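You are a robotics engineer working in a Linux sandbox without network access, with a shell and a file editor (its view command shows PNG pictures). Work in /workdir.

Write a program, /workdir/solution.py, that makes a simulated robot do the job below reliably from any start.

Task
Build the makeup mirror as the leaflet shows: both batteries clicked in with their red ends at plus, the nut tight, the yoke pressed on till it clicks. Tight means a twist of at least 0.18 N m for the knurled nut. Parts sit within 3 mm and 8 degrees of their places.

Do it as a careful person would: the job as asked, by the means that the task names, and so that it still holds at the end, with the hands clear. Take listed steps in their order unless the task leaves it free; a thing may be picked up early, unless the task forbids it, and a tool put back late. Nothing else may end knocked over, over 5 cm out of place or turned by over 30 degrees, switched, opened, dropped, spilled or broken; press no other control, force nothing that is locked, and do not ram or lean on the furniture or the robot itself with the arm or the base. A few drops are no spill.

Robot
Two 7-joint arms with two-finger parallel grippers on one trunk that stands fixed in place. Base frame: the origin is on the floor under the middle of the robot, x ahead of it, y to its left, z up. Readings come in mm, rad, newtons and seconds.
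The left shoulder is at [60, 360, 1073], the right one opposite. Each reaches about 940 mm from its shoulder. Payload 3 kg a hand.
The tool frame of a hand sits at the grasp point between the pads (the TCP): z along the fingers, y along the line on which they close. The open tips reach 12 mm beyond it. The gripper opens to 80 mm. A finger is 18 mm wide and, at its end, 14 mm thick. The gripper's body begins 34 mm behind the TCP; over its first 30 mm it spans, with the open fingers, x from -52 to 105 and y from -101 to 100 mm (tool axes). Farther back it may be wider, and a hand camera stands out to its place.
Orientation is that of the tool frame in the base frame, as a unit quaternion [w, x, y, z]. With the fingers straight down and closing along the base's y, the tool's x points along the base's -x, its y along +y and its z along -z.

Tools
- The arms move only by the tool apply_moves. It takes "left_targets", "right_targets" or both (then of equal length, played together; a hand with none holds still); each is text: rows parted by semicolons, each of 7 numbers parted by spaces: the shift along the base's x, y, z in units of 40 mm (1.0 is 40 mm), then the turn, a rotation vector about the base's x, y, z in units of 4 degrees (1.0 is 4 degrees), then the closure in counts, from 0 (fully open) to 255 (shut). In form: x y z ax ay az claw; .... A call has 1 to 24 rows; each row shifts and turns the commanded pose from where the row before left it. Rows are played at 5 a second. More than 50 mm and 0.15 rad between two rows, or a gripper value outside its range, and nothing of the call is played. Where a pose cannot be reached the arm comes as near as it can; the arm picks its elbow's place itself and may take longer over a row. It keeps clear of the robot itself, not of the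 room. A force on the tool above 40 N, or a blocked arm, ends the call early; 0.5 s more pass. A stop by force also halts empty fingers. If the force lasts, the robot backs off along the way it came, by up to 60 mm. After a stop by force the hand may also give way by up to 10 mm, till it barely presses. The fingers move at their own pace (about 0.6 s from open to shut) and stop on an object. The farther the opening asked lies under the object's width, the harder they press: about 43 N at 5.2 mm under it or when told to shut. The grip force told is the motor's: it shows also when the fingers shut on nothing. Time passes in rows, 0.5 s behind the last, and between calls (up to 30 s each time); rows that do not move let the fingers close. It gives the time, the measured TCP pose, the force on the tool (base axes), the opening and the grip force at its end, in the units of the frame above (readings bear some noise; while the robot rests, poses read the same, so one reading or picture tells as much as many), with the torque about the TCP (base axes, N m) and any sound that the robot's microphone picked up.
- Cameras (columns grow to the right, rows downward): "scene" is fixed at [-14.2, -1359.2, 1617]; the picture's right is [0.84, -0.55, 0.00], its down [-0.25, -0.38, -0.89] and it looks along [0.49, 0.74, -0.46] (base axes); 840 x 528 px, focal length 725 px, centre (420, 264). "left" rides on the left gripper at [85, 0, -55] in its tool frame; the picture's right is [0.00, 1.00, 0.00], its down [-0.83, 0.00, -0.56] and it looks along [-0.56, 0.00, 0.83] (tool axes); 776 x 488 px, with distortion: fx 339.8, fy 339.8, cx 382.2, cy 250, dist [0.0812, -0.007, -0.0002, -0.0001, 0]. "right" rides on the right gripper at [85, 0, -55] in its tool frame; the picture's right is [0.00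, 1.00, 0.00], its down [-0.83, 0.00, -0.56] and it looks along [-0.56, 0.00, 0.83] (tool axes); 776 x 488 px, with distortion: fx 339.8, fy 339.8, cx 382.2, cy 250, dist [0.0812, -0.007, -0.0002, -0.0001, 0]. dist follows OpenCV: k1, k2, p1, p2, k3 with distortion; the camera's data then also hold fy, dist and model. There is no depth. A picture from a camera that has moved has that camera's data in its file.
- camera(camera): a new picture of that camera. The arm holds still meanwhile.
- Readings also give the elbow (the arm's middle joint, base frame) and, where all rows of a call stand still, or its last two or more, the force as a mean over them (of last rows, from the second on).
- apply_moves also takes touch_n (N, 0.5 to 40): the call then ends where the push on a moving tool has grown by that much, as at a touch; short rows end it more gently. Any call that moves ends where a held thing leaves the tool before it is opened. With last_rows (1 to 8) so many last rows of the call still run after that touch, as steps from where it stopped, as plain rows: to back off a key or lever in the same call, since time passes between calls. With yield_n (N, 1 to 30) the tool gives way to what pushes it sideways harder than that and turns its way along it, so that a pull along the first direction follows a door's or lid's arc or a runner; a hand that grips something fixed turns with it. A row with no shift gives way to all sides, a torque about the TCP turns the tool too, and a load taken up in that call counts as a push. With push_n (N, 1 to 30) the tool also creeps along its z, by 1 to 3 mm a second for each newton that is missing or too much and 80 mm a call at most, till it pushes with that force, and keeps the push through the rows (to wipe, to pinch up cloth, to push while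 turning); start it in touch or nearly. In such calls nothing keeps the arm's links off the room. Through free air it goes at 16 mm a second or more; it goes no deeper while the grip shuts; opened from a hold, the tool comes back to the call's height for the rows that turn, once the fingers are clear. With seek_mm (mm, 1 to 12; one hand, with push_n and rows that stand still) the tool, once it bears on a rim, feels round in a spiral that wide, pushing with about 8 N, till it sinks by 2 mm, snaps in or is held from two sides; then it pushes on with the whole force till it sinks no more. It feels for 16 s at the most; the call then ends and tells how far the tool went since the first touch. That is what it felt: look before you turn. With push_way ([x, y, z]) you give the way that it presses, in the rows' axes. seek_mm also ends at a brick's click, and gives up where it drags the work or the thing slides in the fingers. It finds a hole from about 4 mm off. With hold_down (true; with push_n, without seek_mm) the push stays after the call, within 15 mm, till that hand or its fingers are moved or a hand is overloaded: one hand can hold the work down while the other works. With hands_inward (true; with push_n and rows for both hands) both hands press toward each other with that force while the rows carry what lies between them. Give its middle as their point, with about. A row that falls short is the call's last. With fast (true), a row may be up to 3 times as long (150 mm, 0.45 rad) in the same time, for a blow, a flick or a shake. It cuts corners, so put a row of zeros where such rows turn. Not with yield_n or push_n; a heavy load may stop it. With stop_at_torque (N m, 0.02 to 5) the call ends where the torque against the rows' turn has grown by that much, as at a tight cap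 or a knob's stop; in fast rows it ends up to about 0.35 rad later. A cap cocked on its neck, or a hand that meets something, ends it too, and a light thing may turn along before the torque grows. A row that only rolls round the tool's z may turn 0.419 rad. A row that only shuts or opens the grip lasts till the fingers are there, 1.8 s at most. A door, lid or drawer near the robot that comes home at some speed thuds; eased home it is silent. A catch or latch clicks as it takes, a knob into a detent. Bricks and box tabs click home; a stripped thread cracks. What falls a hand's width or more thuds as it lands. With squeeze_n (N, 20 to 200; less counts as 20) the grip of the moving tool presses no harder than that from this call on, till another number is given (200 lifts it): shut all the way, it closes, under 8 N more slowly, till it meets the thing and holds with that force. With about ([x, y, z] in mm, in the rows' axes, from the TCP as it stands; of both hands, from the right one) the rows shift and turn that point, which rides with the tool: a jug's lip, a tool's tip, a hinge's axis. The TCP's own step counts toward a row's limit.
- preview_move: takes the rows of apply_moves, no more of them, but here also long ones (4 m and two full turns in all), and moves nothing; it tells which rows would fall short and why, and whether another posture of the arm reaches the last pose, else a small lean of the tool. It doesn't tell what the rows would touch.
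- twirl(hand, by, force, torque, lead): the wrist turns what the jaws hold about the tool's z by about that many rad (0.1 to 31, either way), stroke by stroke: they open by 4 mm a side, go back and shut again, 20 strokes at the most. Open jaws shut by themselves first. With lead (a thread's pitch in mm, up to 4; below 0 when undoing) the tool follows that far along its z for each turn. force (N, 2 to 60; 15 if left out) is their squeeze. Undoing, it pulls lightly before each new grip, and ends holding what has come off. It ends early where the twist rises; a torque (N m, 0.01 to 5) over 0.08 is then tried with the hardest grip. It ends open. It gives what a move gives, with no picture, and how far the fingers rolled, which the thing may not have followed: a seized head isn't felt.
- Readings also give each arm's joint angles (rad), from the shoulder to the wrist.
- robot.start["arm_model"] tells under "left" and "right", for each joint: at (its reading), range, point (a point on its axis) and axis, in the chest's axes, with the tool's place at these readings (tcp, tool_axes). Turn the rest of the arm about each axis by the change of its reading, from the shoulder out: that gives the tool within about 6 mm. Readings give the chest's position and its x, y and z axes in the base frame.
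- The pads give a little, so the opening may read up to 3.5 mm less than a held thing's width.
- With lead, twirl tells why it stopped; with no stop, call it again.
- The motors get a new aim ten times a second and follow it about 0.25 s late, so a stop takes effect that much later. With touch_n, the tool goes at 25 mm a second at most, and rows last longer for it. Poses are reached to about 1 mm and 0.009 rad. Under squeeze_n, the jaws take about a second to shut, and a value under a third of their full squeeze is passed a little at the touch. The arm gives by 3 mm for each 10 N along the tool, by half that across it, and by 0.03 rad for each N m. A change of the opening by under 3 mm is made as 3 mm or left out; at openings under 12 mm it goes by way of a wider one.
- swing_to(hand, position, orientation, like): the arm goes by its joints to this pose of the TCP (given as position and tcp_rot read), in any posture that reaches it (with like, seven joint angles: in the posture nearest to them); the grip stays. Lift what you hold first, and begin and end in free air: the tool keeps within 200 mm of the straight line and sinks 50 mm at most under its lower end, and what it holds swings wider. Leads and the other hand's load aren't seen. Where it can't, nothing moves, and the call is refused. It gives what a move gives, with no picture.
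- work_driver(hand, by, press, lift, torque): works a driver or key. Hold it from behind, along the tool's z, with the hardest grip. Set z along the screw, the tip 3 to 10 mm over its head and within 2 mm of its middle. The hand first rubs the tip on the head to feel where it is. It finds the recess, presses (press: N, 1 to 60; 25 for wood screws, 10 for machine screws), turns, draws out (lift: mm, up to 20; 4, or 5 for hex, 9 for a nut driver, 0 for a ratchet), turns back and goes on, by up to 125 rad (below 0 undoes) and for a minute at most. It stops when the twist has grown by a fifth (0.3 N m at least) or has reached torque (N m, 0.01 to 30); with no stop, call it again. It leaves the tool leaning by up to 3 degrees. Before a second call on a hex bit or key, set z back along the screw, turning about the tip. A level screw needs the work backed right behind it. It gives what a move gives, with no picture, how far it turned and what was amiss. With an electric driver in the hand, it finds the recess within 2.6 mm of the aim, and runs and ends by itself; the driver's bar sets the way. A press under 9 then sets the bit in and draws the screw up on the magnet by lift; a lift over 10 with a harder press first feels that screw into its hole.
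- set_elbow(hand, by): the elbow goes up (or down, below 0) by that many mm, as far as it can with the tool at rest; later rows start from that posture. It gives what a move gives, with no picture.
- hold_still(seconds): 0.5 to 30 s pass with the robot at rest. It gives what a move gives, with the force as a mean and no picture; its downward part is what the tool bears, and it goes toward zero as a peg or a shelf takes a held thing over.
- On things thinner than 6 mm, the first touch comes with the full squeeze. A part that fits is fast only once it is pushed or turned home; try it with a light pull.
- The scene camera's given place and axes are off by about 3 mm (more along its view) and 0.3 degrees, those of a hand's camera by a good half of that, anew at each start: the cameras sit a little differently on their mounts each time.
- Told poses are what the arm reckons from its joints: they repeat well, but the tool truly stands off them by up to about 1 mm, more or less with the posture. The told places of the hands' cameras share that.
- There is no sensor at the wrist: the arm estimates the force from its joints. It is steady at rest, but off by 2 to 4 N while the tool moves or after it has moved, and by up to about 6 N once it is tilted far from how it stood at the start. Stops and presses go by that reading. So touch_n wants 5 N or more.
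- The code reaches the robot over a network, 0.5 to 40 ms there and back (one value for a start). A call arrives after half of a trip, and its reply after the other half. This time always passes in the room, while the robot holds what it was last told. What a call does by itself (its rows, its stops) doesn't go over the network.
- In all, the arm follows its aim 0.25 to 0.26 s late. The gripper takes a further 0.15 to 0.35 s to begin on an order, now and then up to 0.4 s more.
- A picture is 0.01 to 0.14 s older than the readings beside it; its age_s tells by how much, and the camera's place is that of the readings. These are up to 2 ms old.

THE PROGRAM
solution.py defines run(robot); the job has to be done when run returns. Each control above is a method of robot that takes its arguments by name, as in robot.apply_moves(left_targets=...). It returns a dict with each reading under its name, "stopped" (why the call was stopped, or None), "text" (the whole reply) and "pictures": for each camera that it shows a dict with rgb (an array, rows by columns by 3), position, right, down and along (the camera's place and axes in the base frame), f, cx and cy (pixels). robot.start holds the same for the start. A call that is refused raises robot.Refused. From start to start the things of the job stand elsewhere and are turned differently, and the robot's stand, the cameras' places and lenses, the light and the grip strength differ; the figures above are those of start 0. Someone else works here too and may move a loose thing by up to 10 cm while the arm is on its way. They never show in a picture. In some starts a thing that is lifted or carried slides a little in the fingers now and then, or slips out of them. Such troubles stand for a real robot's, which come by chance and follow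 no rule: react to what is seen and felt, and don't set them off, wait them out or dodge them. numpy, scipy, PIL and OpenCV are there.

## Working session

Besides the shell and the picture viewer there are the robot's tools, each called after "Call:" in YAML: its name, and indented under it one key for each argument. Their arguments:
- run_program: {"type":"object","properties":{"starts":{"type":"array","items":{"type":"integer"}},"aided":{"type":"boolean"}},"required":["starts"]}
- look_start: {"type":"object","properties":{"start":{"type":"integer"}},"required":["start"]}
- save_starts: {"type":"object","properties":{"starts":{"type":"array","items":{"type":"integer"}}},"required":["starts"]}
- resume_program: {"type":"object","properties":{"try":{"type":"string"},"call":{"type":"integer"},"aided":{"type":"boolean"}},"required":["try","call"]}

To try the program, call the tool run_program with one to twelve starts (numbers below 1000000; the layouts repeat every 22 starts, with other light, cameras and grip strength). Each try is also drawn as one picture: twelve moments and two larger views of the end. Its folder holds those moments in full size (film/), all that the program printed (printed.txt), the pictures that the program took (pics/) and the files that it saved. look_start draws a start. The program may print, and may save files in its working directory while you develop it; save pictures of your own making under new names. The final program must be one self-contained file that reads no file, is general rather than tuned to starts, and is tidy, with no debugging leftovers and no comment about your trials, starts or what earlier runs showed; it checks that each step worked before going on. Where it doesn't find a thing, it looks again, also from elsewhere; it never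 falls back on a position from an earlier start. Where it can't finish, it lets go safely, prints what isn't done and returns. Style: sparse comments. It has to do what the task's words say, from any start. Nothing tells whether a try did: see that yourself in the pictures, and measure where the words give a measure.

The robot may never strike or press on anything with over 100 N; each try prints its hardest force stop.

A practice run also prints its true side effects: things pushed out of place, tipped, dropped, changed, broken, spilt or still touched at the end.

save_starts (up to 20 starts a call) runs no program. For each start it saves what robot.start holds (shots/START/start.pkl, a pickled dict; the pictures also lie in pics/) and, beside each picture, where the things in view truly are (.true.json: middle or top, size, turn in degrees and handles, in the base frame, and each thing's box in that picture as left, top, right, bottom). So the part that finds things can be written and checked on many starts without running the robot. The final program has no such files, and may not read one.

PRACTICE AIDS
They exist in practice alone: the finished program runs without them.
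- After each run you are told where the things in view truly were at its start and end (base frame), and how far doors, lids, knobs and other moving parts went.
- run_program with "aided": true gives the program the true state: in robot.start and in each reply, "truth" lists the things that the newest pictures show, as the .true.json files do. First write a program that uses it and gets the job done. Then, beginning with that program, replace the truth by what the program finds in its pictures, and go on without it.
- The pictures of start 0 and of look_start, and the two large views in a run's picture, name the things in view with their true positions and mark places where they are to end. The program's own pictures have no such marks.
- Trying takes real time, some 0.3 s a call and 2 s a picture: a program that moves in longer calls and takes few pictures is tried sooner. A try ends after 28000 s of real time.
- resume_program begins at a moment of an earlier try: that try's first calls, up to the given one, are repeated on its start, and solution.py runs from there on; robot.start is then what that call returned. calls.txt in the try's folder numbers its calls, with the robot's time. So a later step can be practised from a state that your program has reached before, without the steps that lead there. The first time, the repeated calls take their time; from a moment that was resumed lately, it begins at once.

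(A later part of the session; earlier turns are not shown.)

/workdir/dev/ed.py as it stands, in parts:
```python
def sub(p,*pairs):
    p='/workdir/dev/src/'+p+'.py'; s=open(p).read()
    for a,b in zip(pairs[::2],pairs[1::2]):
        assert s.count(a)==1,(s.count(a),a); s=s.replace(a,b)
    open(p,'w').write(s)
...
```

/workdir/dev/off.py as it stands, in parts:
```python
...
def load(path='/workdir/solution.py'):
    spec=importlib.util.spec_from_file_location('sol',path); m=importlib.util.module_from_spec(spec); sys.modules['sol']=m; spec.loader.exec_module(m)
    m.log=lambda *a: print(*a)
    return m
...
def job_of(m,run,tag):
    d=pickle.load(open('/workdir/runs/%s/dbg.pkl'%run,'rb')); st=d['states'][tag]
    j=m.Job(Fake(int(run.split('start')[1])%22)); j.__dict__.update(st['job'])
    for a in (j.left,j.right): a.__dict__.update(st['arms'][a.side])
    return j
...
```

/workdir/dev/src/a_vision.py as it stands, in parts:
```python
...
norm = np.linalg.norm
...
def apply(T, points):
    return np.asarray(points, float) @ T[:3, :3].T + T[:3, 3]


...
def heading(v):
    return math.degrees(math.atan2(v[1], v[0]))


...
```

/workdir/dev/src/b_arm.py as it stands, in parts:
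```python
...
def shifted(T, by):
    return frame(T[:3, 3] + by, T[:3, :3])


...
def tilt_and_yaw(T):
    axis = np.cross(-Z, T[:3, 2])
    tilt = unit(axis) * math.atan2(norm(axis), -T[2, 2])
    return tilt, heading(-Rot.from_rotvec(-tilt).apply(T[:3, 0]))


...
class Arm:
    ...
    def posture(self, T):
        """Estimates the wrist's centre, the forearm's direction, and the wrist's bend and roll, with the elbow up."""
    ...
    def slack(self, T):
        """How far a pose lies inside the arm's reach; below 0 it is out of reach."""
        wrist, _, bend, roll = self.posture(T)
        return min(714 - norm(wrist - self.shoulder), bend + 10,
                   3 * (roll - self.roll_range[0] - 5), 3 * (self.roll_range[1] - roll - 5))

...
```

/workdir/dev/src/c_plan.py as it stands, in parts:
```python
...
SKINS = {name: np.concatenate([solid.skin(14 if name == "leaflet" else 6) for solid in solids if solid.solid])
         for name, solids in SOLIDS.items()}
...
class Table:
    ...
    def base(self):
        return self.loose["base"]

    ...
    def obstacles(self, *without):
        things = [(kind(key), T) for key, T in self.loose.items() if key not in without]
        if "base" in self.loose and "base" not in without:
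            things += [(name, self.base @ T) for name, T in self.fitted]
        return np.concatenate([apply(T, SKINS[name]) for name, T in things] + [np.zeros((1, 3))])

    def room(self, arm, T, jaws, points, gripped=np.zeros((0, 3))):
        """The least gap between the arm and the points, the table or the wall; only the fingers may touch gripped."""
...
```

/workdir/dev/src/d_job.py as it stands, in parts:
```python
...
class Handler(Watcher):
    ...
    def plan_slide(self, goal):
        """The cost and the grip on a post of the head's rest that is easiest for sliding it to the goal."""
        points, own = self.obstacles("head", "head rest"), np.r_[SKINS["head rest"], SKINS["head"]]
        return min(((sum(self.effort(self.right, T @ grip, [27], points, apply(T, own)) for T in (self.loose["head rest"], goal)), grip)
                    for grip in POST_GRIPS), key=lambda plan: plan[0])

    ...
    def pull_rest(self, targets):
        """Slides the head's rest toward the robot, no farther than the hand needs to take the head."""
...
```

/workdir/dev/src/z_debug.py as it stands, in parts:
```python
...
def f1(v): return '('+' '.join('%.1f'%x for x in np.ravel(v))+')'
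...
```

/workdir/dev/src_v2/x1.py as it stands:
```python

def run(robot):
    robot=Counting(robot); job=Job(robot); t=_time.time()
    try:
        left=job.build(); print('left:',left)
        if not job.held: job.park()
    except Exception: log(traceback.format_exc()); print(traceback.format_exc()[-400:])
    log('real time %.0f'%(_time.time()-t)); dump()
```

```bash
cd /workdir; cat dev/src/c_plan.py dev/src/x1.py dev/src/x2.py dev/src/z_debug.py dev/off.py dev/ed.py
```

```text
# ---------------------------------------------------------------- room to move

HAND = [Box((-20.5, 20.5), (-101, 101), (-60, -34)), Box((-28, 28), (-101, 101), (-105, -60)),
        Box((-52, -20), (-17, 17), (-82, -45)), Box((78, 112), (-18, 18), (-82, -50)),
        Box((20, 55), (-9, 9), (-100, -80)), Box((55, 85), (-9, 9), (-92, -70)), Box((-48, 48), (-48, 48), (-260, -105))]
HAND_CORNERS = np.concatenate([grid_of(*box.limits) for box in HAND])
SKINS = {name: np.concatenate([solid.skin(14 if name == "leaflet" else 6) for solid in solids if solid.solid])
         for name, solids in SOLIDS.items()}


def distance_to(boxes, points):
    limits = np.array([box.limits for box in boxes])
    beyond = np.maximum(limits[:, None, :, 0] - points, points - limits[:, None, :, 1])
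    return (norm(np.maximum(beyond, 0), axis=2) + np.minimum(beyond.max(2), 0)).min(initial=100)


def stand(x, y, z, rotation=np.eye(3)):
    return frame((x, y, z), rotation)


def grip_at(height, lean, ahead=0.0, yaw=0.0):
    rotation = hand(yaw, lean)
    return frame(height * Z + ahead * rotation[:, 2], rotation)


def kind(key):
    return key.rstrip(" 12")


def middle_of(name, T):
    return apply(T, SKINS[name].mean(0))


@dataclass
class Part:
    """grips are (cost, hand pose) in the part's frame, and hold for each of its turns; widths are the least and the most
    that they span. seat is the part's height in the base, doubt how far it may settle in the fingers."""
    widths: tuple
    opening: float
    seat: float
    grips: list
    turns: list
    doubt: tuple = (1.5, 0.5, 2.5, 1.5, 4, 1.5)


ANY_YAW = spins(Z, range(0, 360, 15))
HALF_TURN = spins(Z, (0, 180))
FLIPS = {"column": stand(0, 0, 24.6, turn(X, 180)), "nut": stand(0, 0, 11.9, turn(X, 180))}
POCKET_GRIPS = [(8, shifted(grip_at(81, lean, -11, 90), 68 * s * X)) for s in SIDES for lean in (-45, -55)]
POST_GRIPS = [stand(68.5 * s, 13 * t, -43, hand(90 * t, lean)) for s in SIDES for t in SIDES for lean in (35, 45, 52)]
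PARTS = {
    "base": Part((11.8,), 40, 0, [(lean / 10, grip_at(84, lean)) for lean in (0, 15, 30, 45)], ANY_YAW),
    "battery": Part((49.5,), 66, 27, [(abs(lean) / 10 + 5 * (ahead < -8), grip_at(0, lean, ahead, 90))
                                      for lean in range(-20, 41, 10) for ahead in (-8, -12)], HALF_TURN, (0.8, 0.5, 1.5, 2, 0.1, 2)),
    "cover": Part((26.6,), 56, 16, [(abs(lean - 42) / 3, shifted(grip_at(43.5, lean), 1.3 * X)) for lean in (42, 47)], ANY_YAW),
    "column": Part((21.1,), 50, 55, [(lean / 10, grip_at(24 + lean / 15, lean)) for lean in (0, 15, 30)]
                   + [(8, grip_at(16, lean, -8)) for lean in (-45, -55)], ANY_YAW + [FLIPS["column"] @ spin for spin in ANY_YAW]),
    "nut": Part((31.0,), 60, 80, [(lean / 10, grip_at(14 + lean / 15, lean)) for lean in (0, 15, 30)]
                + [(8, grip_at(7, lean, -10)) for lean in (-45, -55)], ANY_YAW + [FLIPS["nut"] @ spin for spin in ANY_YAW]),
    "yoke": Part((16.4, 20.9), 44, 94, [(0, grip_at(17, 0, yaw=yaw)) for yaw in (-19, 19)], HALF_TURN, (1.5, 0.5, 2.5, 2, 4, 3)),
    "head": Part((16.0,), 50, 179, [(abs(lean) / 10 + abs(around) / 15, frame(turn(Y, around) @ (47 * Z), hand(0, lean)))
                                    for lean in range(-50, 51, 10) for around in (0, 20, 40, -20, -40) if lean * around >= 0], HALF_TURN),
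}


def right_way_up(name, hold):
    """A tube's ends are alike: its top is the one toward the hand."""
    return hold @ FLIPS[name] if name in FLIPS and hold[2, 2] > 0 else hold


class Table:
    """What is known to lie where, and what the hands can do there."""

    def __init__(self):
        self.loose, self.fitted, self.wall, self.views = {}, [], 480.0, []

    @property
    def base(self):
        return self.loose["base"]

    def has(self, name):
        return any(name == fitted for fitted, _ in self.fitted)

    def obstacles(self, *without):
        things = [(kind(key), T) for key, T in self.loose.items() if key not in without]
        if "base" in self.loose and "base" not in without:
            things += [(name, self.base @ T) for name, T in self.fitted]
        return np.concatenate([apply(T, SKINS[name]) for name, T in things] + [np.zeros((1, 3))])

    def room(self, arm, T, jaws, points, gripped=np.zeros((0, 3))):
        """The least gap between the arm and the points, the table or the wall; only the fingers may touch gripped."""
        local = apply(inv(T), points[norm(points - apply(T, (0, 0, -80)), axis=1) < 220])
        wrist, forearm, _, _ = arm.posture(T)
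        along = np.clip((wrist - points) @ forearm, 0, 250)
        corners = apply(T, HAND_CORNERS)
        tips = apply(T, mirrored((9, max(jaws) / 2 + 14, 12)))
        return min(distance_to(HAND + [box for width in jaws for box in fingers(width)], local),
                   distance_to(HAND, apply(inv(T), gripped)),
                   norm(points - wrist + along[:, None] * forearm, axis=1).min() - 70,
                   corners[:, 2].min() - TABLE, wrist[2] - TABLE - 70, 4 * (tips[:, 2].min() - TABLE),
                   self.wall - corners[:, 1].max(), self.wall - wrist[1] - 130)

    def effort(self, arm, T, jaws, points, gripped=np.zeros((0, 3)), grace=0):
        """The cost of coming down to a pose; infinite where it is out of reach or in the way of something."""
        slack = min(arm.slack(T), arm.slack(shifted(T, 70 * Z)))
        room = math.inf if slack >= -2 * grace else -math.inf
        for up in (0, 12, 30, 55):
            if room >= -grace:
                room = min(room, self.room(arm, shifted(T, up * Z), jaws, points, gripped))
        if room < -grace:
            return math.inf
        return 4 * math.exp(-slack / 15) + 8 * math.exp(-room / 4) + abs(arm.posture(T).roll - arm.posture(arm.pose).roll) / 400

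    def plan_place(self, arm, name, hold, targets, points, grace=0):
        """The cost, target and hand pose of the easiest way to put a held part at one of the targets."""
        poses = [target @ inv(hold) for target in targets]
        costs = [self.effort(arm, pose, [PARTS[name].widths[-1] + 8], points, grace=grace) for pose in poses]
        best = np.argmin(costs)
        return costs[best], targets[best], poses[best]

    def plan_grip(self, arm, key, targets, T=None):
        """The cost and hand pose of the easiest grip on a loose part that also serves to put it at one of the targets."""
        name, T, points = kind(key), self.loose[key] if T is None else T, self.obstacles(key)
        part, gripped = PARTS[name], apply(T, SKINS[name])
        jaws = part.opening, part.widths[-1] + 4
        grips = POCKET_GRIPS if name == "yoke" and T[2, 2] < 0.8 else part.grips
        options = [(cost + 20 * abs((T @ spin @ grip)[2, 1]) + self.effort(arm, T @ spin @ grip, jaws, points, gripped), spin @ grip)
                   for cost, grip in grips for spin in part.turns if (T @ spin @ grip)[2, 2] < -0.5]
        best = math.inf, None
        for cost, grip in sorted(options, key=lambda option: option[0])[:16]:
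            if cost < best[0] - 0.5:
                cost += self.plan_place(arm, name, right_way_up(name, inv(grip)), targets, points)[0]
                best = min(best, (cost, T @ grip), key=lambda option: option[0])
        log('plan', arm.side, key, '%.1f' % best[0], best[1] is not None and 'yaw %.0f tilt %.0f' % (tilt_and_yaw(best[1])[1], np.degrees(norm(tilt_and_yaw(best[1])[0]))))  #D
        return best

    def plan_way(self, arm, goal, load=None):
        """Poses that lead up, over what is in the way, and down to the goal; load is the held part's skin."""
        points, start = self.obstacles(), arm.pose
        nearby = cKDTree(points)

        def clearance(T):
            room = min(self.room(arm, T, [OPEN], points), arm.slack(T) + 25)
            if load is None:
                return room
            carried = apply(T, load)
            return min(room, nearby.query(carried, distance_upper_bound=30)[0].min(), carried[:, 2].min() - TABLE)

        ways = []
        for inward in (0, 70, 140):
            for height in TABLE + np.arange(40 if load is not None else 165, 360, 25):
                ends = [shifted(T, max(0, height - T[2, 3]) * Z) for T in (start, goal)]
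                inner = [shifted(T, inward * unit((arm.shoulder - T[:3, 3]) * (1, 1, 0))) for T in ends if inward]
                stops = [start, ends[0], *inner, ends[1], goal]
                legs = [arm.route(a, b) if max(gap(a, b)) > 0.01 else [] for a, b in zip(stops, stops[1:])]
                least = min(map(clearance, ends + sum(legs[1:-1], [])))
                ways.append((least, sum(legs, [])))
                if least > 16:
                    log('way', inward, height, round(least))  #D
                    return ways[-1][1]
        least, poses = max(ways, key=lambda way: way[0])
        log('way poor', round(least))  #D
        if least < 0:
            raise Trouble("there is no free way")
        return poses

    def is_bare(self, spot, radius, nearby):
        """Whether a round spot is on the table, with no other thing on it."""
        if nearby.query(spot[:2])[0] < radius:
            return False
        edge = ring(radius, TABLE, 16) + (*spot[:2], 0)
        return all(any(view.sample("no wood", point[None]) < 0.5 for view in self.views if view.sees(point[None])[0])
                   for point in edge[edge[:, 0] < 600])

    def find_wall(self):
        """The wall on the left runs along the table's edge."""
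        view, ys = self.views[0], np.arange(380, 700, 5)
        wood = [y for y in ys if view.sample("wood", grid_of(range(620, 800, 15), y, TABLE)) > 0.5]
        self.wall = max(wood, default=440) + 20.0
        log('wall', self.wall)  #D

def run(robot):
    robot=Counting(robot); job=Job(robot); t=_time.time()
    try: work(job, job.steps())
    except Exception: log(traceback.format_exc()); print(traceback.format_exc()[-400:])
    log('real time %.0f'%(_time.time()-t)); dump()

def run(robot):
    robot=Counting(robot); job=resumed(robot,'023_start9','tightening the nut6'); arm=job.right
    try:
        arm.opening=0; arm.look()
        arm.play([arm.pose]*3,push_n=12,seek_mm=6,push_way=[0,0,-1]); log(arm.reading['text']); arm.look()
        log(arm.press()); arm.look()
    except Exception: log(traceback.format_exc()); print(traceback.format_exc()[-600:])
    dump()


import pickle, traceback, time as _time
def extra(r): return [l[:120] for l in r['text'].split('\n') if not l.startswith(('left','right','chest','time','head pan','stops so'))]
def f1(v): return '('+' '.join('%.1f'%x for x in np.ravel(v))+')'
def f2(v): return '('+' '.join('%.2f'%x for x in np.ravel(v))+')'
CALLS=[0]; FITS=[]; VIEWS=[]; STATES={}
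def log(*a):
    with open('log.txt','a') as f: print('[%d]'%CALLS[0],*a,file=f)
def log_move(arm,goal,n,options):
    e=arm.pose[:3,3]-goal[:3,3]
    log('  mv',arm.side[0],'t%.0f'%arm.reading['time_s'],n,f1(arm.pose[:3,3]),'y%.0f'%tilt_and_yaw(arm.pose)[1],'e',f1(e),'%.1f'%gap(arm.pose,goal)[1],'F',f1(arm.read('ft_force')),'Tz %.2f'%arm.read('wrist_torque')[2],'w%.1f'%arm.width,' '.join('%s=%s'%kv for kv in options.items()),extra(arm.reading) or '')
TN=dict(leaflet='mirror leaflet',base='mirror base',head='mirror head',yoke='yoke',cover='battery cover',battery='battery',nut='knurled nut',column='column')
MID=dict(base=54.5,cover=19.5,column=12.5,nut=6,yoke=45.5,head=0,battery=0,leaflet=0)
def note_pose(tag,key,T,robot):
    if 'rest' in key: return log(tag,key,f1(T[:3,3]),'%.1f'%heading(T[:,0]),[(t['centre'],t['yaw'],t['tilt']) for t in robot.truth if t['name']=='mirror rest'])
    n=key.split()[0]; c=apply(T,MID[n]*Z); t=[t for t in robot.truth if t['name']==TN[n]]; s=''
    if t and n!='leaflet':
        t=min(t,key=lambda t:norm(c-t['centre'])); s='err '+f1(c-t['centre'])+('' if n in ROUND else ' yaw %.1f'%((heading(T[:,0])-t['yaw']+90)%180-90))
    log(tag,key,f1(T[:3,3]),'%.1f'%heading(T[:,0]),s)
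def note_view(view,arm):
    view.call=CALLS[0]; VIEWS.append(dict(call=CALLS[0],side=arm.side,pose=view.pose,tool=view.tool,width=arm.width,at=view.picture['position'],truth=arm.robot.truth))
    log('look',arm.side[0],'|'.join('%s %s y%d t%d'%(t['name'].split()[-1],f1(t['centre']).replace('.0',''),t['yaw'],t['tilt']) for t in arm.robot.truth if 'rest' not in t['name'] and 'leaf' not in t['name'] and norm(np.array(t['centre'])-view.tool[:3,3])<170))
def note_fit(name,view,T0,T,share,solids=None):
    FITS.append(dict(name=name,call=getattr(view,'call',0),T0=T0,T=T,share=share))
def dump():
    pickle.dump(dict(fits=FITS,views=VIEWS,states=STATES),open('dbg.pkl','wb'))
def save_state(job,tag):
    STATES[tag]=pickle.loads(pickle.dumps(dict(call=CALLS[0],job={k:v for k,v in job.__dict__.items() if k not in('robot','left','right','views','arm')},active=job.arm.side,views=[(v.picture,v.pose,v.tool) for v in job.views] if tag.startswith('looking') else None,arms={a.side:dict(wood=a.wood,calibrated=a.calibrated,told_mount=a.told_mount,mount=a.mount,opening=a.opening,shoulder=a.shoulder,roll_range=a.roll_range) for a in(job.left,job.right)})))
    log('=====',tag)
def note_nut(job):
    y={t['name']:t['yaw'] for t in job.robot.truth}
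    if 'knurled nut' in y and 'mirror base' in y: log('nut rel %.0f'%((y['mirror base']-y['knurled nut'])%360),'base',y['mirror base'])
DROPS={}
def drop_test(job,poses):
    n=job.held and kind(job.held)
    if DROPS.get(n) and len(poses)>6:
        k=max(1,round(DROPS[n].pop(0)*len(poses))); arm=job.arm; arm.play(poses[:k]); arm.jaws(min(80,arm.width+12)); arm.jaws(0); log('DROPPED',n,f1(arm.pose[:3,3])); raise Trouble('dropped on purpose')
    return poses
class Counting:
    def __init__(s,r): s._r=r; s.start=r.start; s.Refused=r.Refused; s.truth=r.start.get('truth',[])
    def __getattr__(s,n):
        f=getattr(s._r,n)
        def g(**k):
            CALLS[0]+=1; r=f(**k)
            if r.get('truth'): s.truth=r['truth']
            return r
        return g
def resumed(robot,run,tag,root=None):
    st=pickle.load(open('/workdir/runs/%s/dbg.pkl'%run,'rb'))['states'][tag]
    job=Job.__new__(Job); job.robot=robot; job.__dict__.update(st['job']); CALLS[0]=st['call']
    for side in('left','right'):
        a=Arm.__new__(Arm); a.robot=robot; a.side=side; a.clicked=False; a.__dict__.update(st['arms'][side]); setattr(job,side,a)
    job.arm=getattr(job,st['active']); job.views=[View(*v) for v in pickle.load(open('/workdir/runs/%s/dbg.pkl'%(root or run),'rb'))['states']['looking over the table']['views']]
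    r=robot.hold_still(seconds=0.5); job.left.reading=job.right.reading=r
    return job
import sys,pickle,importlib.util,numpy as np,os
def load(path='/workdir/solution.py'):
    spec=importlib.util.spec_from_file_location('sol',path); m=importlib.util.module_from_spec(spec); sys.modules['sol']=m; spec.loader.exec_module(m)
    m.log=lambda *a: print(*a)
    return m
class Fake:
    Refused=Exception
    def __init__(s,start): s.start=pickle.load(open('/workdir/shots/%d/start.pkl'%start,'rb')); s.truth=[]
def job_of(m,run,tag):
    d=pickle.load(open('/workdir/runs/%s/dbg.pkl'%run,'rb')); st=d['states'][tag]
    j=m.Job(Fake(int(run.split('start')[1])%22)); j.__dict__.update(st['job'])
    for a in (j.left,j.right): a.__dict__.update(st['arms'][a.side])
    return j
def true_job(m,s):
    import layouts
    L=layouts.layout(s); j=m.Job(Fake(s)); j.wall=520.
    def P(n,z): t=L[n]; return m.frame((*t['centre'][:2],z),m.turn(m.Z,t['yaw']))
    j.loose={'base':P('mirror base',740),'cover':P('battery cover',740),'column':P('column',740),'nut':P('knurled nut',740),'yoke':P('yoke',752),'head':P('mirror head',813),'battery 1':P('b0',755),'battery 2':P('b1',755)}
    j.rests={'yoke':j.loose['yoke'],'head':j.loose['head'],'battery':P('battery rest',755)}
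    f='/workdir/dev/leaflets.pkl'
    if os.path.exists(f) and s%22 in pickle.load(open(f,'rb')): j.loose['leaflet']=pickle.load(open(f,'rb'))[s%22]
    return j
def sub(p,*pairs):
    p='/workdir/dev/src/'+p+'.py'; s=open(p).read()
    for a,b in zip(pairs[::2],pairs[1::2]):
        assert s.count(a)==1,(s.count(a),a); s=s.replace(a,b)
    open(p,'w').write(s)
def put(p,name,text):
    "replace the def of that name"
    import re
    p='/workdir/dev/src/'+p+'.py'; s=open(p).read()
    m=list(re.finditer(r'^( *)def %s\(.*\n(?:(?:\1 .*)?\n)*'%name,s,re.M)); assert len(m)==1,(len(m),name); m=m[0]
    tail=len(m.group(0))-len(m.group(0).rstrip('\n'))
    open(p,'w').write(s[:m.start()]+text.strip('\n')+'\n'*tail+s[m.end():] if text.strip() else s[:m.start()]+s[m.end():])
```

```bash
cd /workdir; cat dev/src/a_vision.py
```

```text
import collections
import functools
import itertools
import math
import re
from dataclasses import dataclass

import cv2
import numpy as np
from scipy.spatial import cKDTree
from scipy.spatial.transform import Rotation as Rot

X, Y, Z = np.eye(3)
SIDES = (-1, 1)
TABLE = 740.0
inv = np.linalg.inv
norm = np.linalg.norm


# ---------------------------------------------------------------- geometry

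def turn(axis, degrees):
    return Rot.from_rotvec(np.radians(degrees) * np.asarray(axis, float)).as_matrix()


def frame(position=(0, 0, 0), rotation=np.eye(3)):
    T = np.eye(4)
    T[:3, :3], T[:3, 3] = rotation, position
    return T


def nudge(six):
    return frame(six[:3], Rot.from_rotvec(six[3:], degrees=True).as_matrix())


def six_of(T):
    return np.r_[T[:3, 3], Rot.from_matrix(T[:3, :3]).as_rotvec(degrees=True)]


def apply(T, points):
    return np.asarray(points, float) @ T[:3, :3].T + T[:3, 3]


def unit(v):
    return v / np.maximum(norm(v, axis=-1, keepdims=True), 1e-9)


def wrap(degrees):
    return (degrees + 180) % 360 - 180


def heading(v):
    return math.degrees(math.atan2(v[1], v[0]))


def line(a, b, spacing):
    a, b = np.asarray(a, float), np.asarray(b, float)
    n = max(2, round(norm(b - a) / spacing))
    share = (np.arange(n) + 1) / (n + 1)
    return a + share[:, None] * (b - a), np.tile(unit(b - a), (n, 1))


def ring(radius, height, count=12):
    angle = np.arange(count) * 2 * np.pi / count
    return np.c_[radius * np.cos(angle), radius * np.sin(angle), np.full(count, height)]


def mirrored(*points):
    return [(s * x, t * y, z) for x, y, z in points for s in SIDES for t in (SIDES if y else (1,))]


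def grid_of(xs, ys, zs):
    return np.stack(np.meshgrid(xs, ys, zs), -1).reshape(-1, 3).astype(float)


class Stroke:
    solid = False

    def __init__(self, a, b):
        self.a, self.b = a, b

    def edges(self, eye, spacing):
        yield line(self.a, self.b, spacing)

    def raised(self, height):
        return Stroke(self.a + height * Z, self.b + height * Z)


class Cylinder:
    """Its shown edges are among the end circles (a, b) and the sides (s)."""

    def __init__(self, a, b, radius, shown="abs", solid=True):
        self.a, self.b = np.array(a, float), np.array(b, float)
        self.radius, self.shown, self.solid = radius, shown, solid
        self.length = norm(self.b - self.a)
        self.axis = (self.b - self.a) / self.length

    def edges(self, eye, spacing):
        away = eye - self.a
        away = away - (away @ self.axis) * self.axis
        e1 = unit(away)
        e2 = np.cross(self.axis, e1)
        count = int(np.clip(2 * np.pi * self.radius / spacing, 12, 120))
        angle = np.linspace(0, 2 * np.pi, count, endpoint=False)[:, None]
        cos, sin = np.cos(angle), np.sin(angle)
        for key, end in (("a", self.a), ("b", self.b)):
            if key in self.shown:
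                yield end + self.radius * (cos * e1 + sin * e2), cos * e2 - sin * e1
        if "s" in self.shown and self.radius < 0.8 * norm(away):
            near = self.radius / norm(away)
            for side in SIDES:
                offset = self.radius * (near * e1 + side * math.sqrt(1 - near ** 2) * e2)
                yield line(self.a + offset, self.b + offset, spacing)

    def raised(self, height):
        return Cylinder(self.a + height * Z, self.b + height * Z, self.radius, self.shown, self.solid)

    def skin(self, spacing):
        e1 = unit(np.cross(self.axis, (0.6, 0.7, 0.3)))
        spokes = np.concatenate([ring(r, 0, max(6, round(2 * np.pi * r / spacing)))
                                 for r in np.arange(self.radius, 0, -2 * spacing)])
        spokes = spokes[:, :2] @ [e1, np.cross(self.axis, e1)]
        return np.concatenate([spokes + middle for middle in np.linspace(self.a, self.b, 2 + int(self.length / spacing))])

    def span(self, origin, rays, shrink):
        origin = origin - self.a
        height, climb = origin @ self.axis, rays @ self.axis + 1e-9
        o, d = origin - height * self.axis, rays - climb[:, None] * self.axis
        dd, od = (d * d).sum(1) + 1e-9, d @ o
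        half = np.sqrt(np.maximum(od ** 2 - dd * (o @ o - (self.radius - shrink) ** 2), 0))
        ends = np.sort([(shrink - height) / climb, (self.length - shrink - height) / climb], axis=0)
        return np.maximum((-od - half) / dd, ends[0]), np.minimum((-od + half) / dd, ends[1])


class Box:
    """Its shown edges are those along the named axes."""

    def __init__(self, xs, ys, zs, shown="xyz", solid=True):
        self.limits, self.shown, self.solid = np.sort(np.array([xs, ys, zs], float)), shown, solid

    def edges(self, eye, spacing):
        for axis, key in enumerate("xyz"):
            i, j = (axis + 1) % 3, (axis + 2) % 3
            for u in self.limits[i] if key in self.shown else ():
                for v in self.limits[j]:
                    ends = np.zeros((2, 3))
                    ends[:, axis], ends[:, i], ends[:, j] = self.limits[axis], u, v
                    yield line(*ends, spacing)

    def raised(self, height):
        return Box(*(self.limits + height * Z[:, None]), self.shown, self.solid)

    def skin(self, spacing):
        return grid_of(*[np.linspace(low, high, 2 + int((high - low) / spacing)) for low, high in self.limits])

    def span(self, origin, rays, shrink):
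        t = np.sort([(self.limits[:, 0] + shrink - origin) / (rays + 1e-9),
                     (self.limits[:, 1] - shrink - origin) / (rays + 1e-9)], axis=0)
        return t[0].max(1), t[1].min(1)


def post(radius, low, high, shown="abs"):
    return Cylinder((0, 0, low), (0, 0, high), radius, shown)


def circle(radius, height):
    return Cylinder((0, 0, height - 1), (0, 0, height), radius, "b", solid=False)


def hidden(solids, T, eye, points, shrink):
    origin = apply(inv(T), eye)
    rays = apply(inv(T), points) - origin
    blocked = np.zeros(len(points), bool)
    for solid in solids:
        if solid.solid:
            enter, leave = solid.span(origin, rays, shrink)
            blocked |= (leave > np.maximum(enter, 0)) & (enter < 1)
    return blocked


def outline(solids, eye, spacing):
    points, tangents = map(np.concatenate, zip(*[edge for solid in solids for edge in solid.edges(eye, spacing)]))
    seen = ~hidden(solids, np.eye(4), eye, points, 0.25)
    return points[seen], tangents[seen]


def fingers(width):
    steps = ((9.5, 0, 15, -9, 12), (10, 8, 20, -19, -9), (11, 9, 27, -45, -19))
    return [Box((-half, half), (side * (width / 2 + inner), side * (width / 2 + outer)), (low, high), "")
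            for side in SIDES for half, inner, outer, low, high in steps]


# ---------------------------------------------------------------- pictures

def camera_pose(picture):
    axes = np.column_stack([picture[key] for key in ("right", "down", "along")])
    return frame(picture["position"], Rot.from_matrix(axes).as_matrix())


class View:
    """A hand camera's picture. pose is the camera's, tool the hand's; cover lists what blocks the view."""

    def __init__(self, picture, pose, tool, cover=(), wood=None):
        self.picture, self.pose, self.tool, self.cover, self.wood = picture, pose, tool, list(cover), wood
        self.eye = pose[:3, 3]
        r, g, b = cv2.split(cv2.GaussianBlur(picture["rgb"].astype(np.float32), (0, 0), 0.7))
        self.tones = cv2.merge([(r + g + b) / 3, r - g, g - b])

    def colours(self):
        return colour_maps(self.picture["rgb"], wood_colour(self) if self.wood is None else self.wood)

    def project(self, points):
        picture = self.picture
        local = apply(inv(self.pose), points)
        x, y = np.moveaxis(np.clip(local[..., :2] / np.maximum(local[..., 2:], 1), -2, 2), -1, 0)
        k1, k2, p1, p2, k3 = picture["dist"]
        r = x * x + y * y
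        gain = 1 + r * (k1 + r * (k2 + r * k3))
        return np.stack([picture["f"] * (x * gain + 2 * p1 * x * y + p2 * (r + 2 * x * x)) + picture["cx"],
                         picture["fy"] * (y * gain + 2 * p2 * x * y + p1 * (r + 2 * y * y)) + picture["cy"]], -1)

    def sees(self, points, margin=4):
        pixels = self.project(points)
        seen = ((pixels > margin) & (pixels < np.array(self.tones.shape[1::-1]) - margin)).all(1)
        for solids, T in self.cover:
            seen &= ~hidden(solids, T, self.eye, points, -1)
        return seen

    def sample(self, colour, points):
        """The mean of a colour map over those of the points that are in sight."""
        seen = self.sees(points)
        if not seen.any():
            return 0.0
        return float(cv2.remap(self.colours[colour], np.float32(self.project(points[seen]))[None], None, cv2.INTER_LINEAR).mean())

    def lookup(self, grid):
        """Pixels for a grid of points, and weights that favour near, unblocked sight."""
        coarse = grid[::3, ::3].reshape(-1, 3)
        weight = self.sees(coarse) * (400 / norm(coarse - self.eye, axis=1)) ** 3
        weight = weight.reshape(grid[::3, ::3].shape[:2]).repeat(3, 0).repeat(3, 1)[:grid.shape[0], :grid.shape[1]]
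        return np.float32(self.project(grid)), np.float32(weight)

    def profiles(self, pixels, normals, offsets):
        """Edge strength across each pixel, at the given offsets along its normal."""
        along = normals[:, ::-1] * (1, -1)
        ends = np.r_[offsets[0] - 1, offsets[0] - 0.5, offsets, offsets[-1] + 0.5, offsets[-1] + 1]
        spots = pixels[:, None] + ends[:, None] * normals[:, None]
        rows = [cv2.remap(self.tones, np.float32(spots + k * along[:, None]), None, cv2.INTER_CUBIC,
                          borderMode=cv2.BORDER_REPLICATE) for k in (-1.3, 0, 1.3)]
        mean = sum(rows) / 3
        across = norm(mean[:, 3:-1] - mean[:, 1:-3], axis=2)
        askew = norm(rows[2] - rows[0], axis=2)[:, 2:-2] / 2.6
        return across, np.maximum(across - askew, 0)


def edge_terms(solids, T, pivot, view, reach):
    """Edge strengths across a model's visible outline, and how a nudge of the pivot moves that outline."""
    eye = apply(inv(T), view.eye)
    points, tangents = outline(solids, eye, norm(eye) / 90)
    points, tangents = apply(T, points), tangents @ T[:3, :3].T
    pixels = view.project(points)
    ahead = view.project(points + 0.1 * tangents) - pixels
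    keep = view.sees(points) & (norm(ahead, axis=1) * norm(points - view.eye, axis=1) > 6)
    if not keep.any():
        return None
    points, pixels, normals = points[keep], pixels[keep], unit(ahead[keep])[:, ::-1] * (1, -1)
    moves = [view.project(apply(pivot @ nudge(step) @ inv(pivot), points)) - pixels for step in 0.1 * np.eye(6)]
    slopes = np.stack([(move * normals).sum(1) * 10 for move in moves], 1)
    trust = np.minimum(1, norm(points - view.eye, axis=1) / 100) ** 3
    return (slopes, trust, *view.profiles(pixels, normals, np.arange(-reach, reach + 0.1, 0.5)))


def nearest_edges(across, clean, reach):
    offsets = np.arange(-reach, reach + 0.1, 0.5)[1:-1]
    before, middle, after = across[:, :-2], across[:, 1:-1], across[:, 2:]
    peaks = (middle >= before) & (middle > after)
    strength = clean[:, 1:-1] ** 2 / (clean[:, 1:-1] ** 2 + 4.0 ** 2) * peaks
    pick = np.arange(len(across)), (strength * np.exp(-(offsets / reach) ** 2)).argmax(1)
    bend = np.minimum(before[pick] - 2 * middle[pick] + after[pick], -1e-6)
    return offsets[pick[1]] + np.clip(0.25 * (before[pick] - after[pick]) / bend, -0.5, 0.5), strength[pick]


def best_nudge(slopes, clean, reach, spread):
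    """A seeded random search for the nudge that puts most of the outline on edges."""
    rows, dice = np.arange(len(slopes)), np.random.default_rng(0)
    size = np.minimum(spread, 0.4 * reach / np.maximum(np.sqrt((slopes ** 2).mean(0)), 1e-3))
    leaders = np.zeros((1, 6))
    for scale in (1, 0.4, 0.2, 0.1):
        merit = clean / (clean + 8)
        merit = cv2.GaussianBlur(merit, (0, 0), 1 + 0.2 * reach * scale, sigmaY=0.1)
        merit[:, [0, -1]] = 0
        trials = np.resize(leaders, (1200, 6))
        trials[len(leaders):] += scale * size * dice.normal(size=(1200 - len(leaders), 6))
        columns = np.clip(np.rint(2 * (trials @ slopes.T + reach)), 0, merit.shape[1] - 1).astype(int)
        scores = merit[rows, columns].mean(1) - 0.002 * ((trials / spread) ** 2).sum(1)
        leaders = trials[np.argsort(-scores)[:12]]
    return leaders[0]


def fit(solids, T, views, spread, pivot=None, search=8):
    """Lays a model's edges on those in the pictures. spread is the doubt (mm, degrees) in the pivot's axes.

    Gives the pose and the share of the visible outline that lies on edges."""
    pivot = T if pivot is None else pivot
    spread = np.maximum(spread, 1e-3)
    grip, total, share = inv(pivot) @ T, np.zeros(6), 0.0
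    for stage, reach in enumerate((search, 3, 2.5, 2, 2)):
        moved = pivot @ nudge(total)
        terms = [edge_terms(solids, moved @ grip, moved, view, reach) for view in views]
        terms = [term for term in terms if term is not None]
        if sum(len(term[0]) for term in terms) < 12:
            return T, 0.0
        slopes, trust, across, clean = map(np.concatenate, zip(*terms))
        if stage == 0:
            total = best_nudge(slopes, clean, reach, spread) if search > 3 else total
            continue
        gaps, strength = nearest_edges(across, clean, reach)
        step = np.zeros(6)
        for soft in (0.7 * reach, 0.4 * reach, 0.3 * reach):
            weights = trust * strength / (1 + ((gaps - slopes @ step) / soft) ** 2) ** 2
            step = np.linalg.solve(slopes.T * weights @ slopes + np.diag(spread ** -2.0),
                                   slopes.T @ (weights * gaps) - total / spread ** 2)
        total = total + step
        share = np.mean(strength * np.exp(-(gaps - slopes @ step) ** 2 / 2))
    return pivot @ nudge(total) @ grip, share


PADS = [Stroke((x0, side * y0, z0), (x1, side * y1, z1)) for side in SIDES for x0, y0, z0, x1, y1, z1 in (
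    (9, 49.3, 9, 9, 49.35, -5), (9, 41, 10.4, 9, 48, 10.4), (9, 47.9, -5, -9, 48.3, -4.6),
    (-9, 48, -4.4, -9, 40.5, -4.2), (-9, 40.2, -4, -9, 40.15, 1.5), (9, 54.25, 9, 9, 54.25, -5))]


def yoke_arc(degrees):
    return 66.3 * math.sin(math.radians(degrees)), 0, 76.5 - 62.7 * math.cos(math.radians(degrees))


def across(radius, half, shown="abs", solid=True):
    return Cylinder((0, -half, 0), (0, half, 0), radius, shown, solid)


SLOT = 27.0
ROD = [post(5.4, 16, 76, "s"), post(5.9, 76, 92, "s"), post(5, 92, 94, "")]
BLADE = [Box((-4.35, 4.35), (-2.35, 2.35), (94, 108))]
HOLDERS = [solid for y in (-SLOT, SLOT) for s in SIDES for solid in (
    Box((26 * s, 29.5 * s), (y - 9, y + 9), (16, 30.7), "y"),
    Box((17 * s, 23 * s), (y + 7.5, y + 10.4), (16, 27.2), "x"),
    Box((17 * s, 23 * s), (y - 7.5, y - 10.4), (16, 27.2), "x"),
    Stroke((34, y + 0.8 * s, 16), (43.5, y + 0.8 * s, 16)),
    Stroke((38.7 + 0.8 * s, y - 4.8, 16), (38.7 + 0.8 * s, y + 4.8, 16)))]
BASE = [post(64.8, 0, 15.7, "b"), circle(57.7, 16)] + HOLDERS + ROD + BLADE
BATTERY = [Cylinder((-24.5, 0, 0), (11.5, 0, 0), 7), Cylinder((11.5, 0, 0), (24, 0, 0), 7, "bs")]
COVER = [post(64.8, 0, 24, "ab"), post(13.7, 24, 38.8, "bs"), circle(6.2, 38.8)]
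COLUMN = [post(10.85, 0, 24.6, "bs"), circle(6.6, 24.6)]
NUT = [post(15.55, 0, 11.9, "b"), circle(6.2, 11.9)]
YOKE = [post(10.4, 0, 20.3, "bs")] + [solid for s in SIDES for solid in (
    Box((60 * s, 76 * s), (-8.45, 8.45), (71.5, 90.8), "xz"), Stroke((76 * s, -8, 90.8), (76 * s, 8, 90.8)),
    *[Cylinder(yoke_arc(s * a), yoke_arc(s * (a + 10)), 4.05, "s") for a in range(5, 80, 10)])]
HEAD = [across(57.8, 5), across(53.75, 8.2, "ab"), across(43.6, 8.2, "ab", solid=False)] + [
    Stroke((s * x0, y0, 7.3), (s * x1, y1, 7.3)) for s in SIDES
    for x0, y0, x1, y1 in ((60, 3.8, 71.6, 3.8), (60, -3.8, 71.6, -3.8), (71.6, -3.8, 71.6, 3.8))]


def ramp(values, low, high):
    return np.clip((values - low) / (high - low), 0, 1)


def wood_colour(view):
    x, y = np.mgrid[520:900:8, -620:340:8]
    points = np.c_[x.ravel(), y.ravel(), np.full(x.size, TABLE)]
    u, v = view.project(points[view.sees(points)]).astype(int).T
    colours = view.picture["rgb"][v, u].astype(float)
    warmth = (colours[:, 0] + 4) / (colours[:, 2] + 4)
    return np.median(colours[warmth > 0.8 * np.percentile(warmth, 90)], 0)


def colour_maps(rgb, wood):
    """How much each pixel looks like each material, judged against the table's wood."""
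    smooth = cv2.GaussianBlur(rgb.astype(np.float32), (0, 0), 0.8)
    r, g, b = cv2.split(np.log((smooth + 4) / np.float32(wood + 4)))
    hue, warmth = r - 2 * g + b, (r - b) / 2
    plain = ramp(warmth, -0.14, -0.22) * ramp(hue, 0.2, 0.1)
    maps = dict(copper=ramp(hue, 0.05, 0.12) * ramp(hue, 0.6, 0.4) * ramp(warmth, -0.25, -0.15),
                brass=ramp(hue, -0.08, -0.16), blue=ramp(g - b, -0.45, -0.65) * ramp(r - g, 0, -0.25),
                red=ramp(hue, 0.3, 0.6) * ramp(r - g, -0.1, 0.15), white=plain * ramp(g, 0.4, 0.6),
                grey=plain * ramp(g, 0.7, 0.55), dark=ramp(g, -0.2, -0.6),
                wood=ramp(abs(hue), 0.1, 0.05) * ramp(warmth, -0.16, -0.08))
    maps.update({"no " + name: 1 - values for name, values in maps.items()})
    return maps


def detect(probes, stance, yaws, views, area, cell, count=3):
    """Slides a pattern of (colour, points) over an area; gives the best (score, pose) pairs."""
    probes = [(colour, apply(stance, points)) for colour, points in probes]
    pad = int(max(norm(points[:, :2], axis=1).max() for _, points in probes) / cell) + 2
    xs, ys = (np.arange(low - pad * cell, high + pad * cell, cell) for low, high in area)
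    grid = np.stack(np.meshgrid(xs, ys, [0.0], indexing="ij"), -1)[:, :, 0]
    shape = len(xs) - 2 * pad, len(ys) - 2 * pad

    @functools.cache
    def lookups(height):
        return [view.lookup(grid + height * Z) for view in views]

    @functools.cache
    def layer(colour, height):
        total = sum(weight * cv2.remap(view.colours[colour], pixels, None, cv2.INTER_LINEAR)
                    for view, (pixels, weight) in zip(views, lookups(height)))
        return (total + 0.004) / (sum(weight for _, weight in lookups(height)) + 0.01)

    best, best_yaw = np.zeros(shape, np.float32), np.zeros(shape)
    for yaw in yaws:
        score = np.ones(shape, np.float32)
        for colour, points in probes:
            total = np.zeros(shape, np.float32)
            for x, y, z in points @ turn(Z, yaw).T:
                i, j = pad + round(x / cell), pad + round(y / cell)
                total += layer(colour, 2 * round(z / 2))[i:i + shape[0], j:j + shape[1]]
            score *= total / len(points)
        best_yaw[score > best] = yaw
        best = np.maximum(best, score)
    found = []
    for _ in range(count):
        i, j = np.unravel_index(best.argmax(), shape)
        pose = frame((xs[i + pad], ys[j + pad], 0), turn(Z, best_yaw[i, j])) @ stance
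        found.append((float(best[i, j]) ** (1 / len(probes)), pose))
        cv2.circle(best, (int(j), int(i)), int(20 / cell), 0, -1)
    return found
```

```bash
cd /workdir; dev/mk; cat > /tmp/t.py <<'E'
import sys,time; sys.path.insert(0,'/workdir/dev')
import off,pickle,numpy as np
m=off.load()
for s in (5,6):
    j=off.job_of(m,'025_start%d'%s,'the yoke7'); j.arm=j.right; t=time.time()
    rest=j.loose['head rest']; print(s,m.f1(rest[:3,3]),m.heading(rest[:,0]), j.right.shoulder)
    print({k:m.f1(T[:3,3]) for k,T in j.loose.items()})
    points,own=j.obstacles("head","head rest"), np.r_[m.SKINS["head rest"], m.SKINS["head"]]
    for g in m.POST_GRIPS:
        T=rest@g
        print(m.f1(g[:3,3]),'%.0f'%np.degrees(np.linalg.norm(m.tilt_and_yaw(T)[0])),'yaw %.0f'%m.tilt_and_yaw(T)[1],'slack %.0f %.0f'%(j.right.slack(T),j.right.slack(m.shifted(T,70*m.Z))),'room',[round(j.room(j.right,m.shifted(T,u*m.Z),[27],points,m.apply(rest,own))) for u in (0,12,30,55)])
E
python3 /tmp/t.py
```

```text
1667 lines
5 (950.6 -515.1 813.0) 90.97279324193117 [  60.1 -359.9 1073. ]
{'leaflet': '(992.3 -90.5 742.6)', 'base': '(664.5 -218.3 741.0)', 'head': '(950.6 -515.1 813.0)', 'head rest': '(950.6 -515.1 813.0)', 'yoke rest': '(732.9 -456.0 751.2)', 'battery rest': '(618.5 -58.0 754.9)'}
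(-68.5 -13.0 -43.0) 35 yaw 1 slack -264 -260 room [7, 7, 8, 8]
(-68.5 -13.0 -43.0) 45 yaw 1 slack -301 -297 room [12, 14, 14, 14]
(-68.5 -13.0 -43.0) 52 yaw 1 slack -326 -321 room [13, 18, 19, 19]
(-68.5 13.0 -43.0) 35 yaw -179 slack -28 -14 room [7, 7, 7, 7]
(-68.5 13.0 -43.0) 45 yaw -179 slack -59 -58 room [12, 14, 14, 14]
(-68.5 13.0 -43.0) 52 yaw -179 slack -24 -10 room [13, 18, 19, 19]
(68.5 -13.0 -43.0) 35 yaw 1 slack -242 -238 room [7, 7, 8, 8]
(68.5 -13.0 -43.0) 45 yaw 1 slack -280 -276 room [12, 14, 14, 14]
(68.5 -13.0 -43.0) 52 yaw 1 slack -306 -301 room [13, 18, 19, 19]
(68.5 13.0 -43.0) 35 yaw -179 slack -1 14 room [7, 7, 7, 7]
(68.5 13.0 -43.0) 45 yaw -179 slack -43 -46 room [12, 14, 14, 14]
(68.5 13.0 -43.0) 52 yaw -179 slack 7 20 room [-4, 6, 19, 19]
6 (957.9 -403.1 812.8) 117.35152564412121 [  59.928 -360.112 1073.1  ]
{'leaflet': '(1013.7 71.1 740.7)', 'head': '(957.9 -403.1 812.8)', 'head rest': '(957.9 -403.1 812.8)', 'yoke rest': '(624.0 -434.0 751.9)', 'battery rest': '(641.5 77.0 754.8)', 'base': '(782.8 -173.8 740.5)'}
(-68.5 -13.0 -43.0) 35 yaw 27 slack -262 -258 room [7, 7, 8, 8]
(-68.5 -13.0 -43.0) 45 yaw 27 slack -294 -290 room [12, 14, 14, 14]
(-68.5 -13.0 -43.0) 52 yaw 27 slack -317 -311 room [13, 18, 19, 19]
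(-68.5 13.0 -43.0) 35 yaw -153 slack -56 -44 room [7, 7, 8, 8]
(-68.5 13.0 -43.0) 45 yaw -153 slack -47 -32 room [12, 14, 14, 14]
(-68.5 13.0 -43.0) 52 yaw -153 slack -44 -28 room [13, 18, 19, 19]
(68.5 -13.0 -43.0) 35 yaw 27 slack -202 -198 room [7, 7, 8, 8]
(68.5 -13.0 -43.0) 45 yaw 27 slack -237 -233 room [12, 14, 14, 14]
(68.5 -13.0 -43.0) 52 yaw 27 slack -261 -255 room [13, 18, 19, 19]
(68.5 13.0 -43.0) 35 yaw -153 slack -20 -29 room [7, 7, 8, 8]
(68.5 13.0 -43.0) 45 yaw -153 slack 8 27 room [12, 14, 14, 14]
(68.5 13.0 -43.0) 52 yaw -153 slack 2 21 room [13, 18, 19, 19]
```

```bash
cd /workdir; cat > /tmp/e.py <<'E'
import sys; sys.path.insert(0,'/workdir/dev')
from ed import *
sub('c_plan','for lean in (35, 45, 52)]','for lean in (35, 38, 45, 52)]')
sub('d_job','points, apply(T, own)) for T','points, apply(T, own), 1.5) for T')
E
python3 /tmp/e.py; dev/mk; cat > /tmp/t.py <<'E'
import sys,time; sys.path.insert(0,'/workdir/dev')
import off,pickle,numpy as np
m=off.load()
for s in (0,5,6):
    j=off.job_of(m,'025_start%d'%s,'the yoke7'); j.arm=j.right; t=time.time()
    j.slide_rest=lambda goal: print('slide',m.f1(goal[:3,3]),j.plan_slide(goal)[0],m.f1(j.plan_slide(goal)[1][:3,3]),m.tilt_and_yaw(j.loose['head rest']@j.plan_slide(goal)[1]),j.right.posture(j.loose['head rest']@j.plan_slide(goal)[1]),j.right.posture(goal@j.plan_slide(goal)[1]))
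    j.pull_rest([j.base@m.shifted(x,179*m.Z) for x in m.HALF_TURN]); print(time.time()-t)
E
python3 /tmp/t.py | tail -40
```

```text
1667 lines
plan right head 8.7 yaw -77 tilt 40
rest goes by 30 0
slide (883.1 -514.2 813.4) 2.586890920268108 (-68.5 -13.0 -43.0) (array([ 0.19934787, -0.88562442,  0.        ]), -167.3456016096486) Posture(wrist=array([ 722.43492765, -405.93118172,  917.85693675]), forearm=array([ 0.7569884 , -0.05408095, -0.65118646]), bend=13.221730913805192, roll=np.float64(73.26245638172037)) Posture(wrist=array([ 711.49551689, -409.4865514 ,  938.47232844]), forearm=array([ 0.62932266, -0.20015829, -0.75092586]), bend=24.295384632150274, roll=np.float64(54.17538310798079))
0.9324181079864502
plan right head inf False
plan right head inf False
plan right head inf False
plan right head inf False
plan right head inf False
plan right head inf False
plan right head inf False
plan right head inf False
plan right head inf False
plan right head inf False
plan right head inf False
plan right head inf False
plan right head inf False
plan right head inf False
plan right head inf False
plan right head 4.1 yaw -89 tilt 10
rest goes by 105 0
slide (847.2 -497.1 813.0) 9.131139014148074 (68.5 13.0 -43.0) (array([ 0.01140102, -0.663851  ,  0.        ]), -179.03020394469445) Posture(wrist=array([ 743.10012916, -420.96810787,  881.91255278]), forearm=array([ 0.80649386, -0.08220784, -0.58549937]), bend=16.831061621935476, roll=np.float64(-199.35798256821653)) Posture(wrist=array([ 636.22127577, -430.4667713 ,  878.85279752]), forearm=array([ 0.79051614,  0.00876722, -0.61237845]), bend=14.19895559386784, roll=np.float64(-181.1091412312448))
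3.8982560634613037
plan right head inf False
plan right head inf False
plan right head inf False
plan right head inf False
plan right head inf False
plan right head 9.2 yaw -63 tilt 40
plan right head 11.2 yaw -63 tilt 40
plan right head 9.6 yaw -63 tilt 40
plan right head inf False
plan right head 12.3 yaw 117 tilt 50
plan right head 6.5 yaw -63 tilt 30
rest goes by 60 0
slide (897.9 -400.2 812.8) 4.071450978348928 (68.5 13.0 -43.0) (array([ 0.3608941 , -0.69769128,  0.        ]), -152.64830889637634) Posture(wrist=array([ 748.8363646 , -335.32570673,  921.01378646]), forearm=array([ 0.72915689, -0.00082039, -0.68434608]), bend=19.67986010631958, roll=np.float64(85.5168692108507)) Posture(wrist=array([ 718.88143625, -330.9352985 ,  948.34389549]), forearm=array([ 0.61832752,  0.02093699, -0.7856416 ]), bend=18.072890950388874, roll=np.float64(58.84675227504453))
3.380497932434082
```

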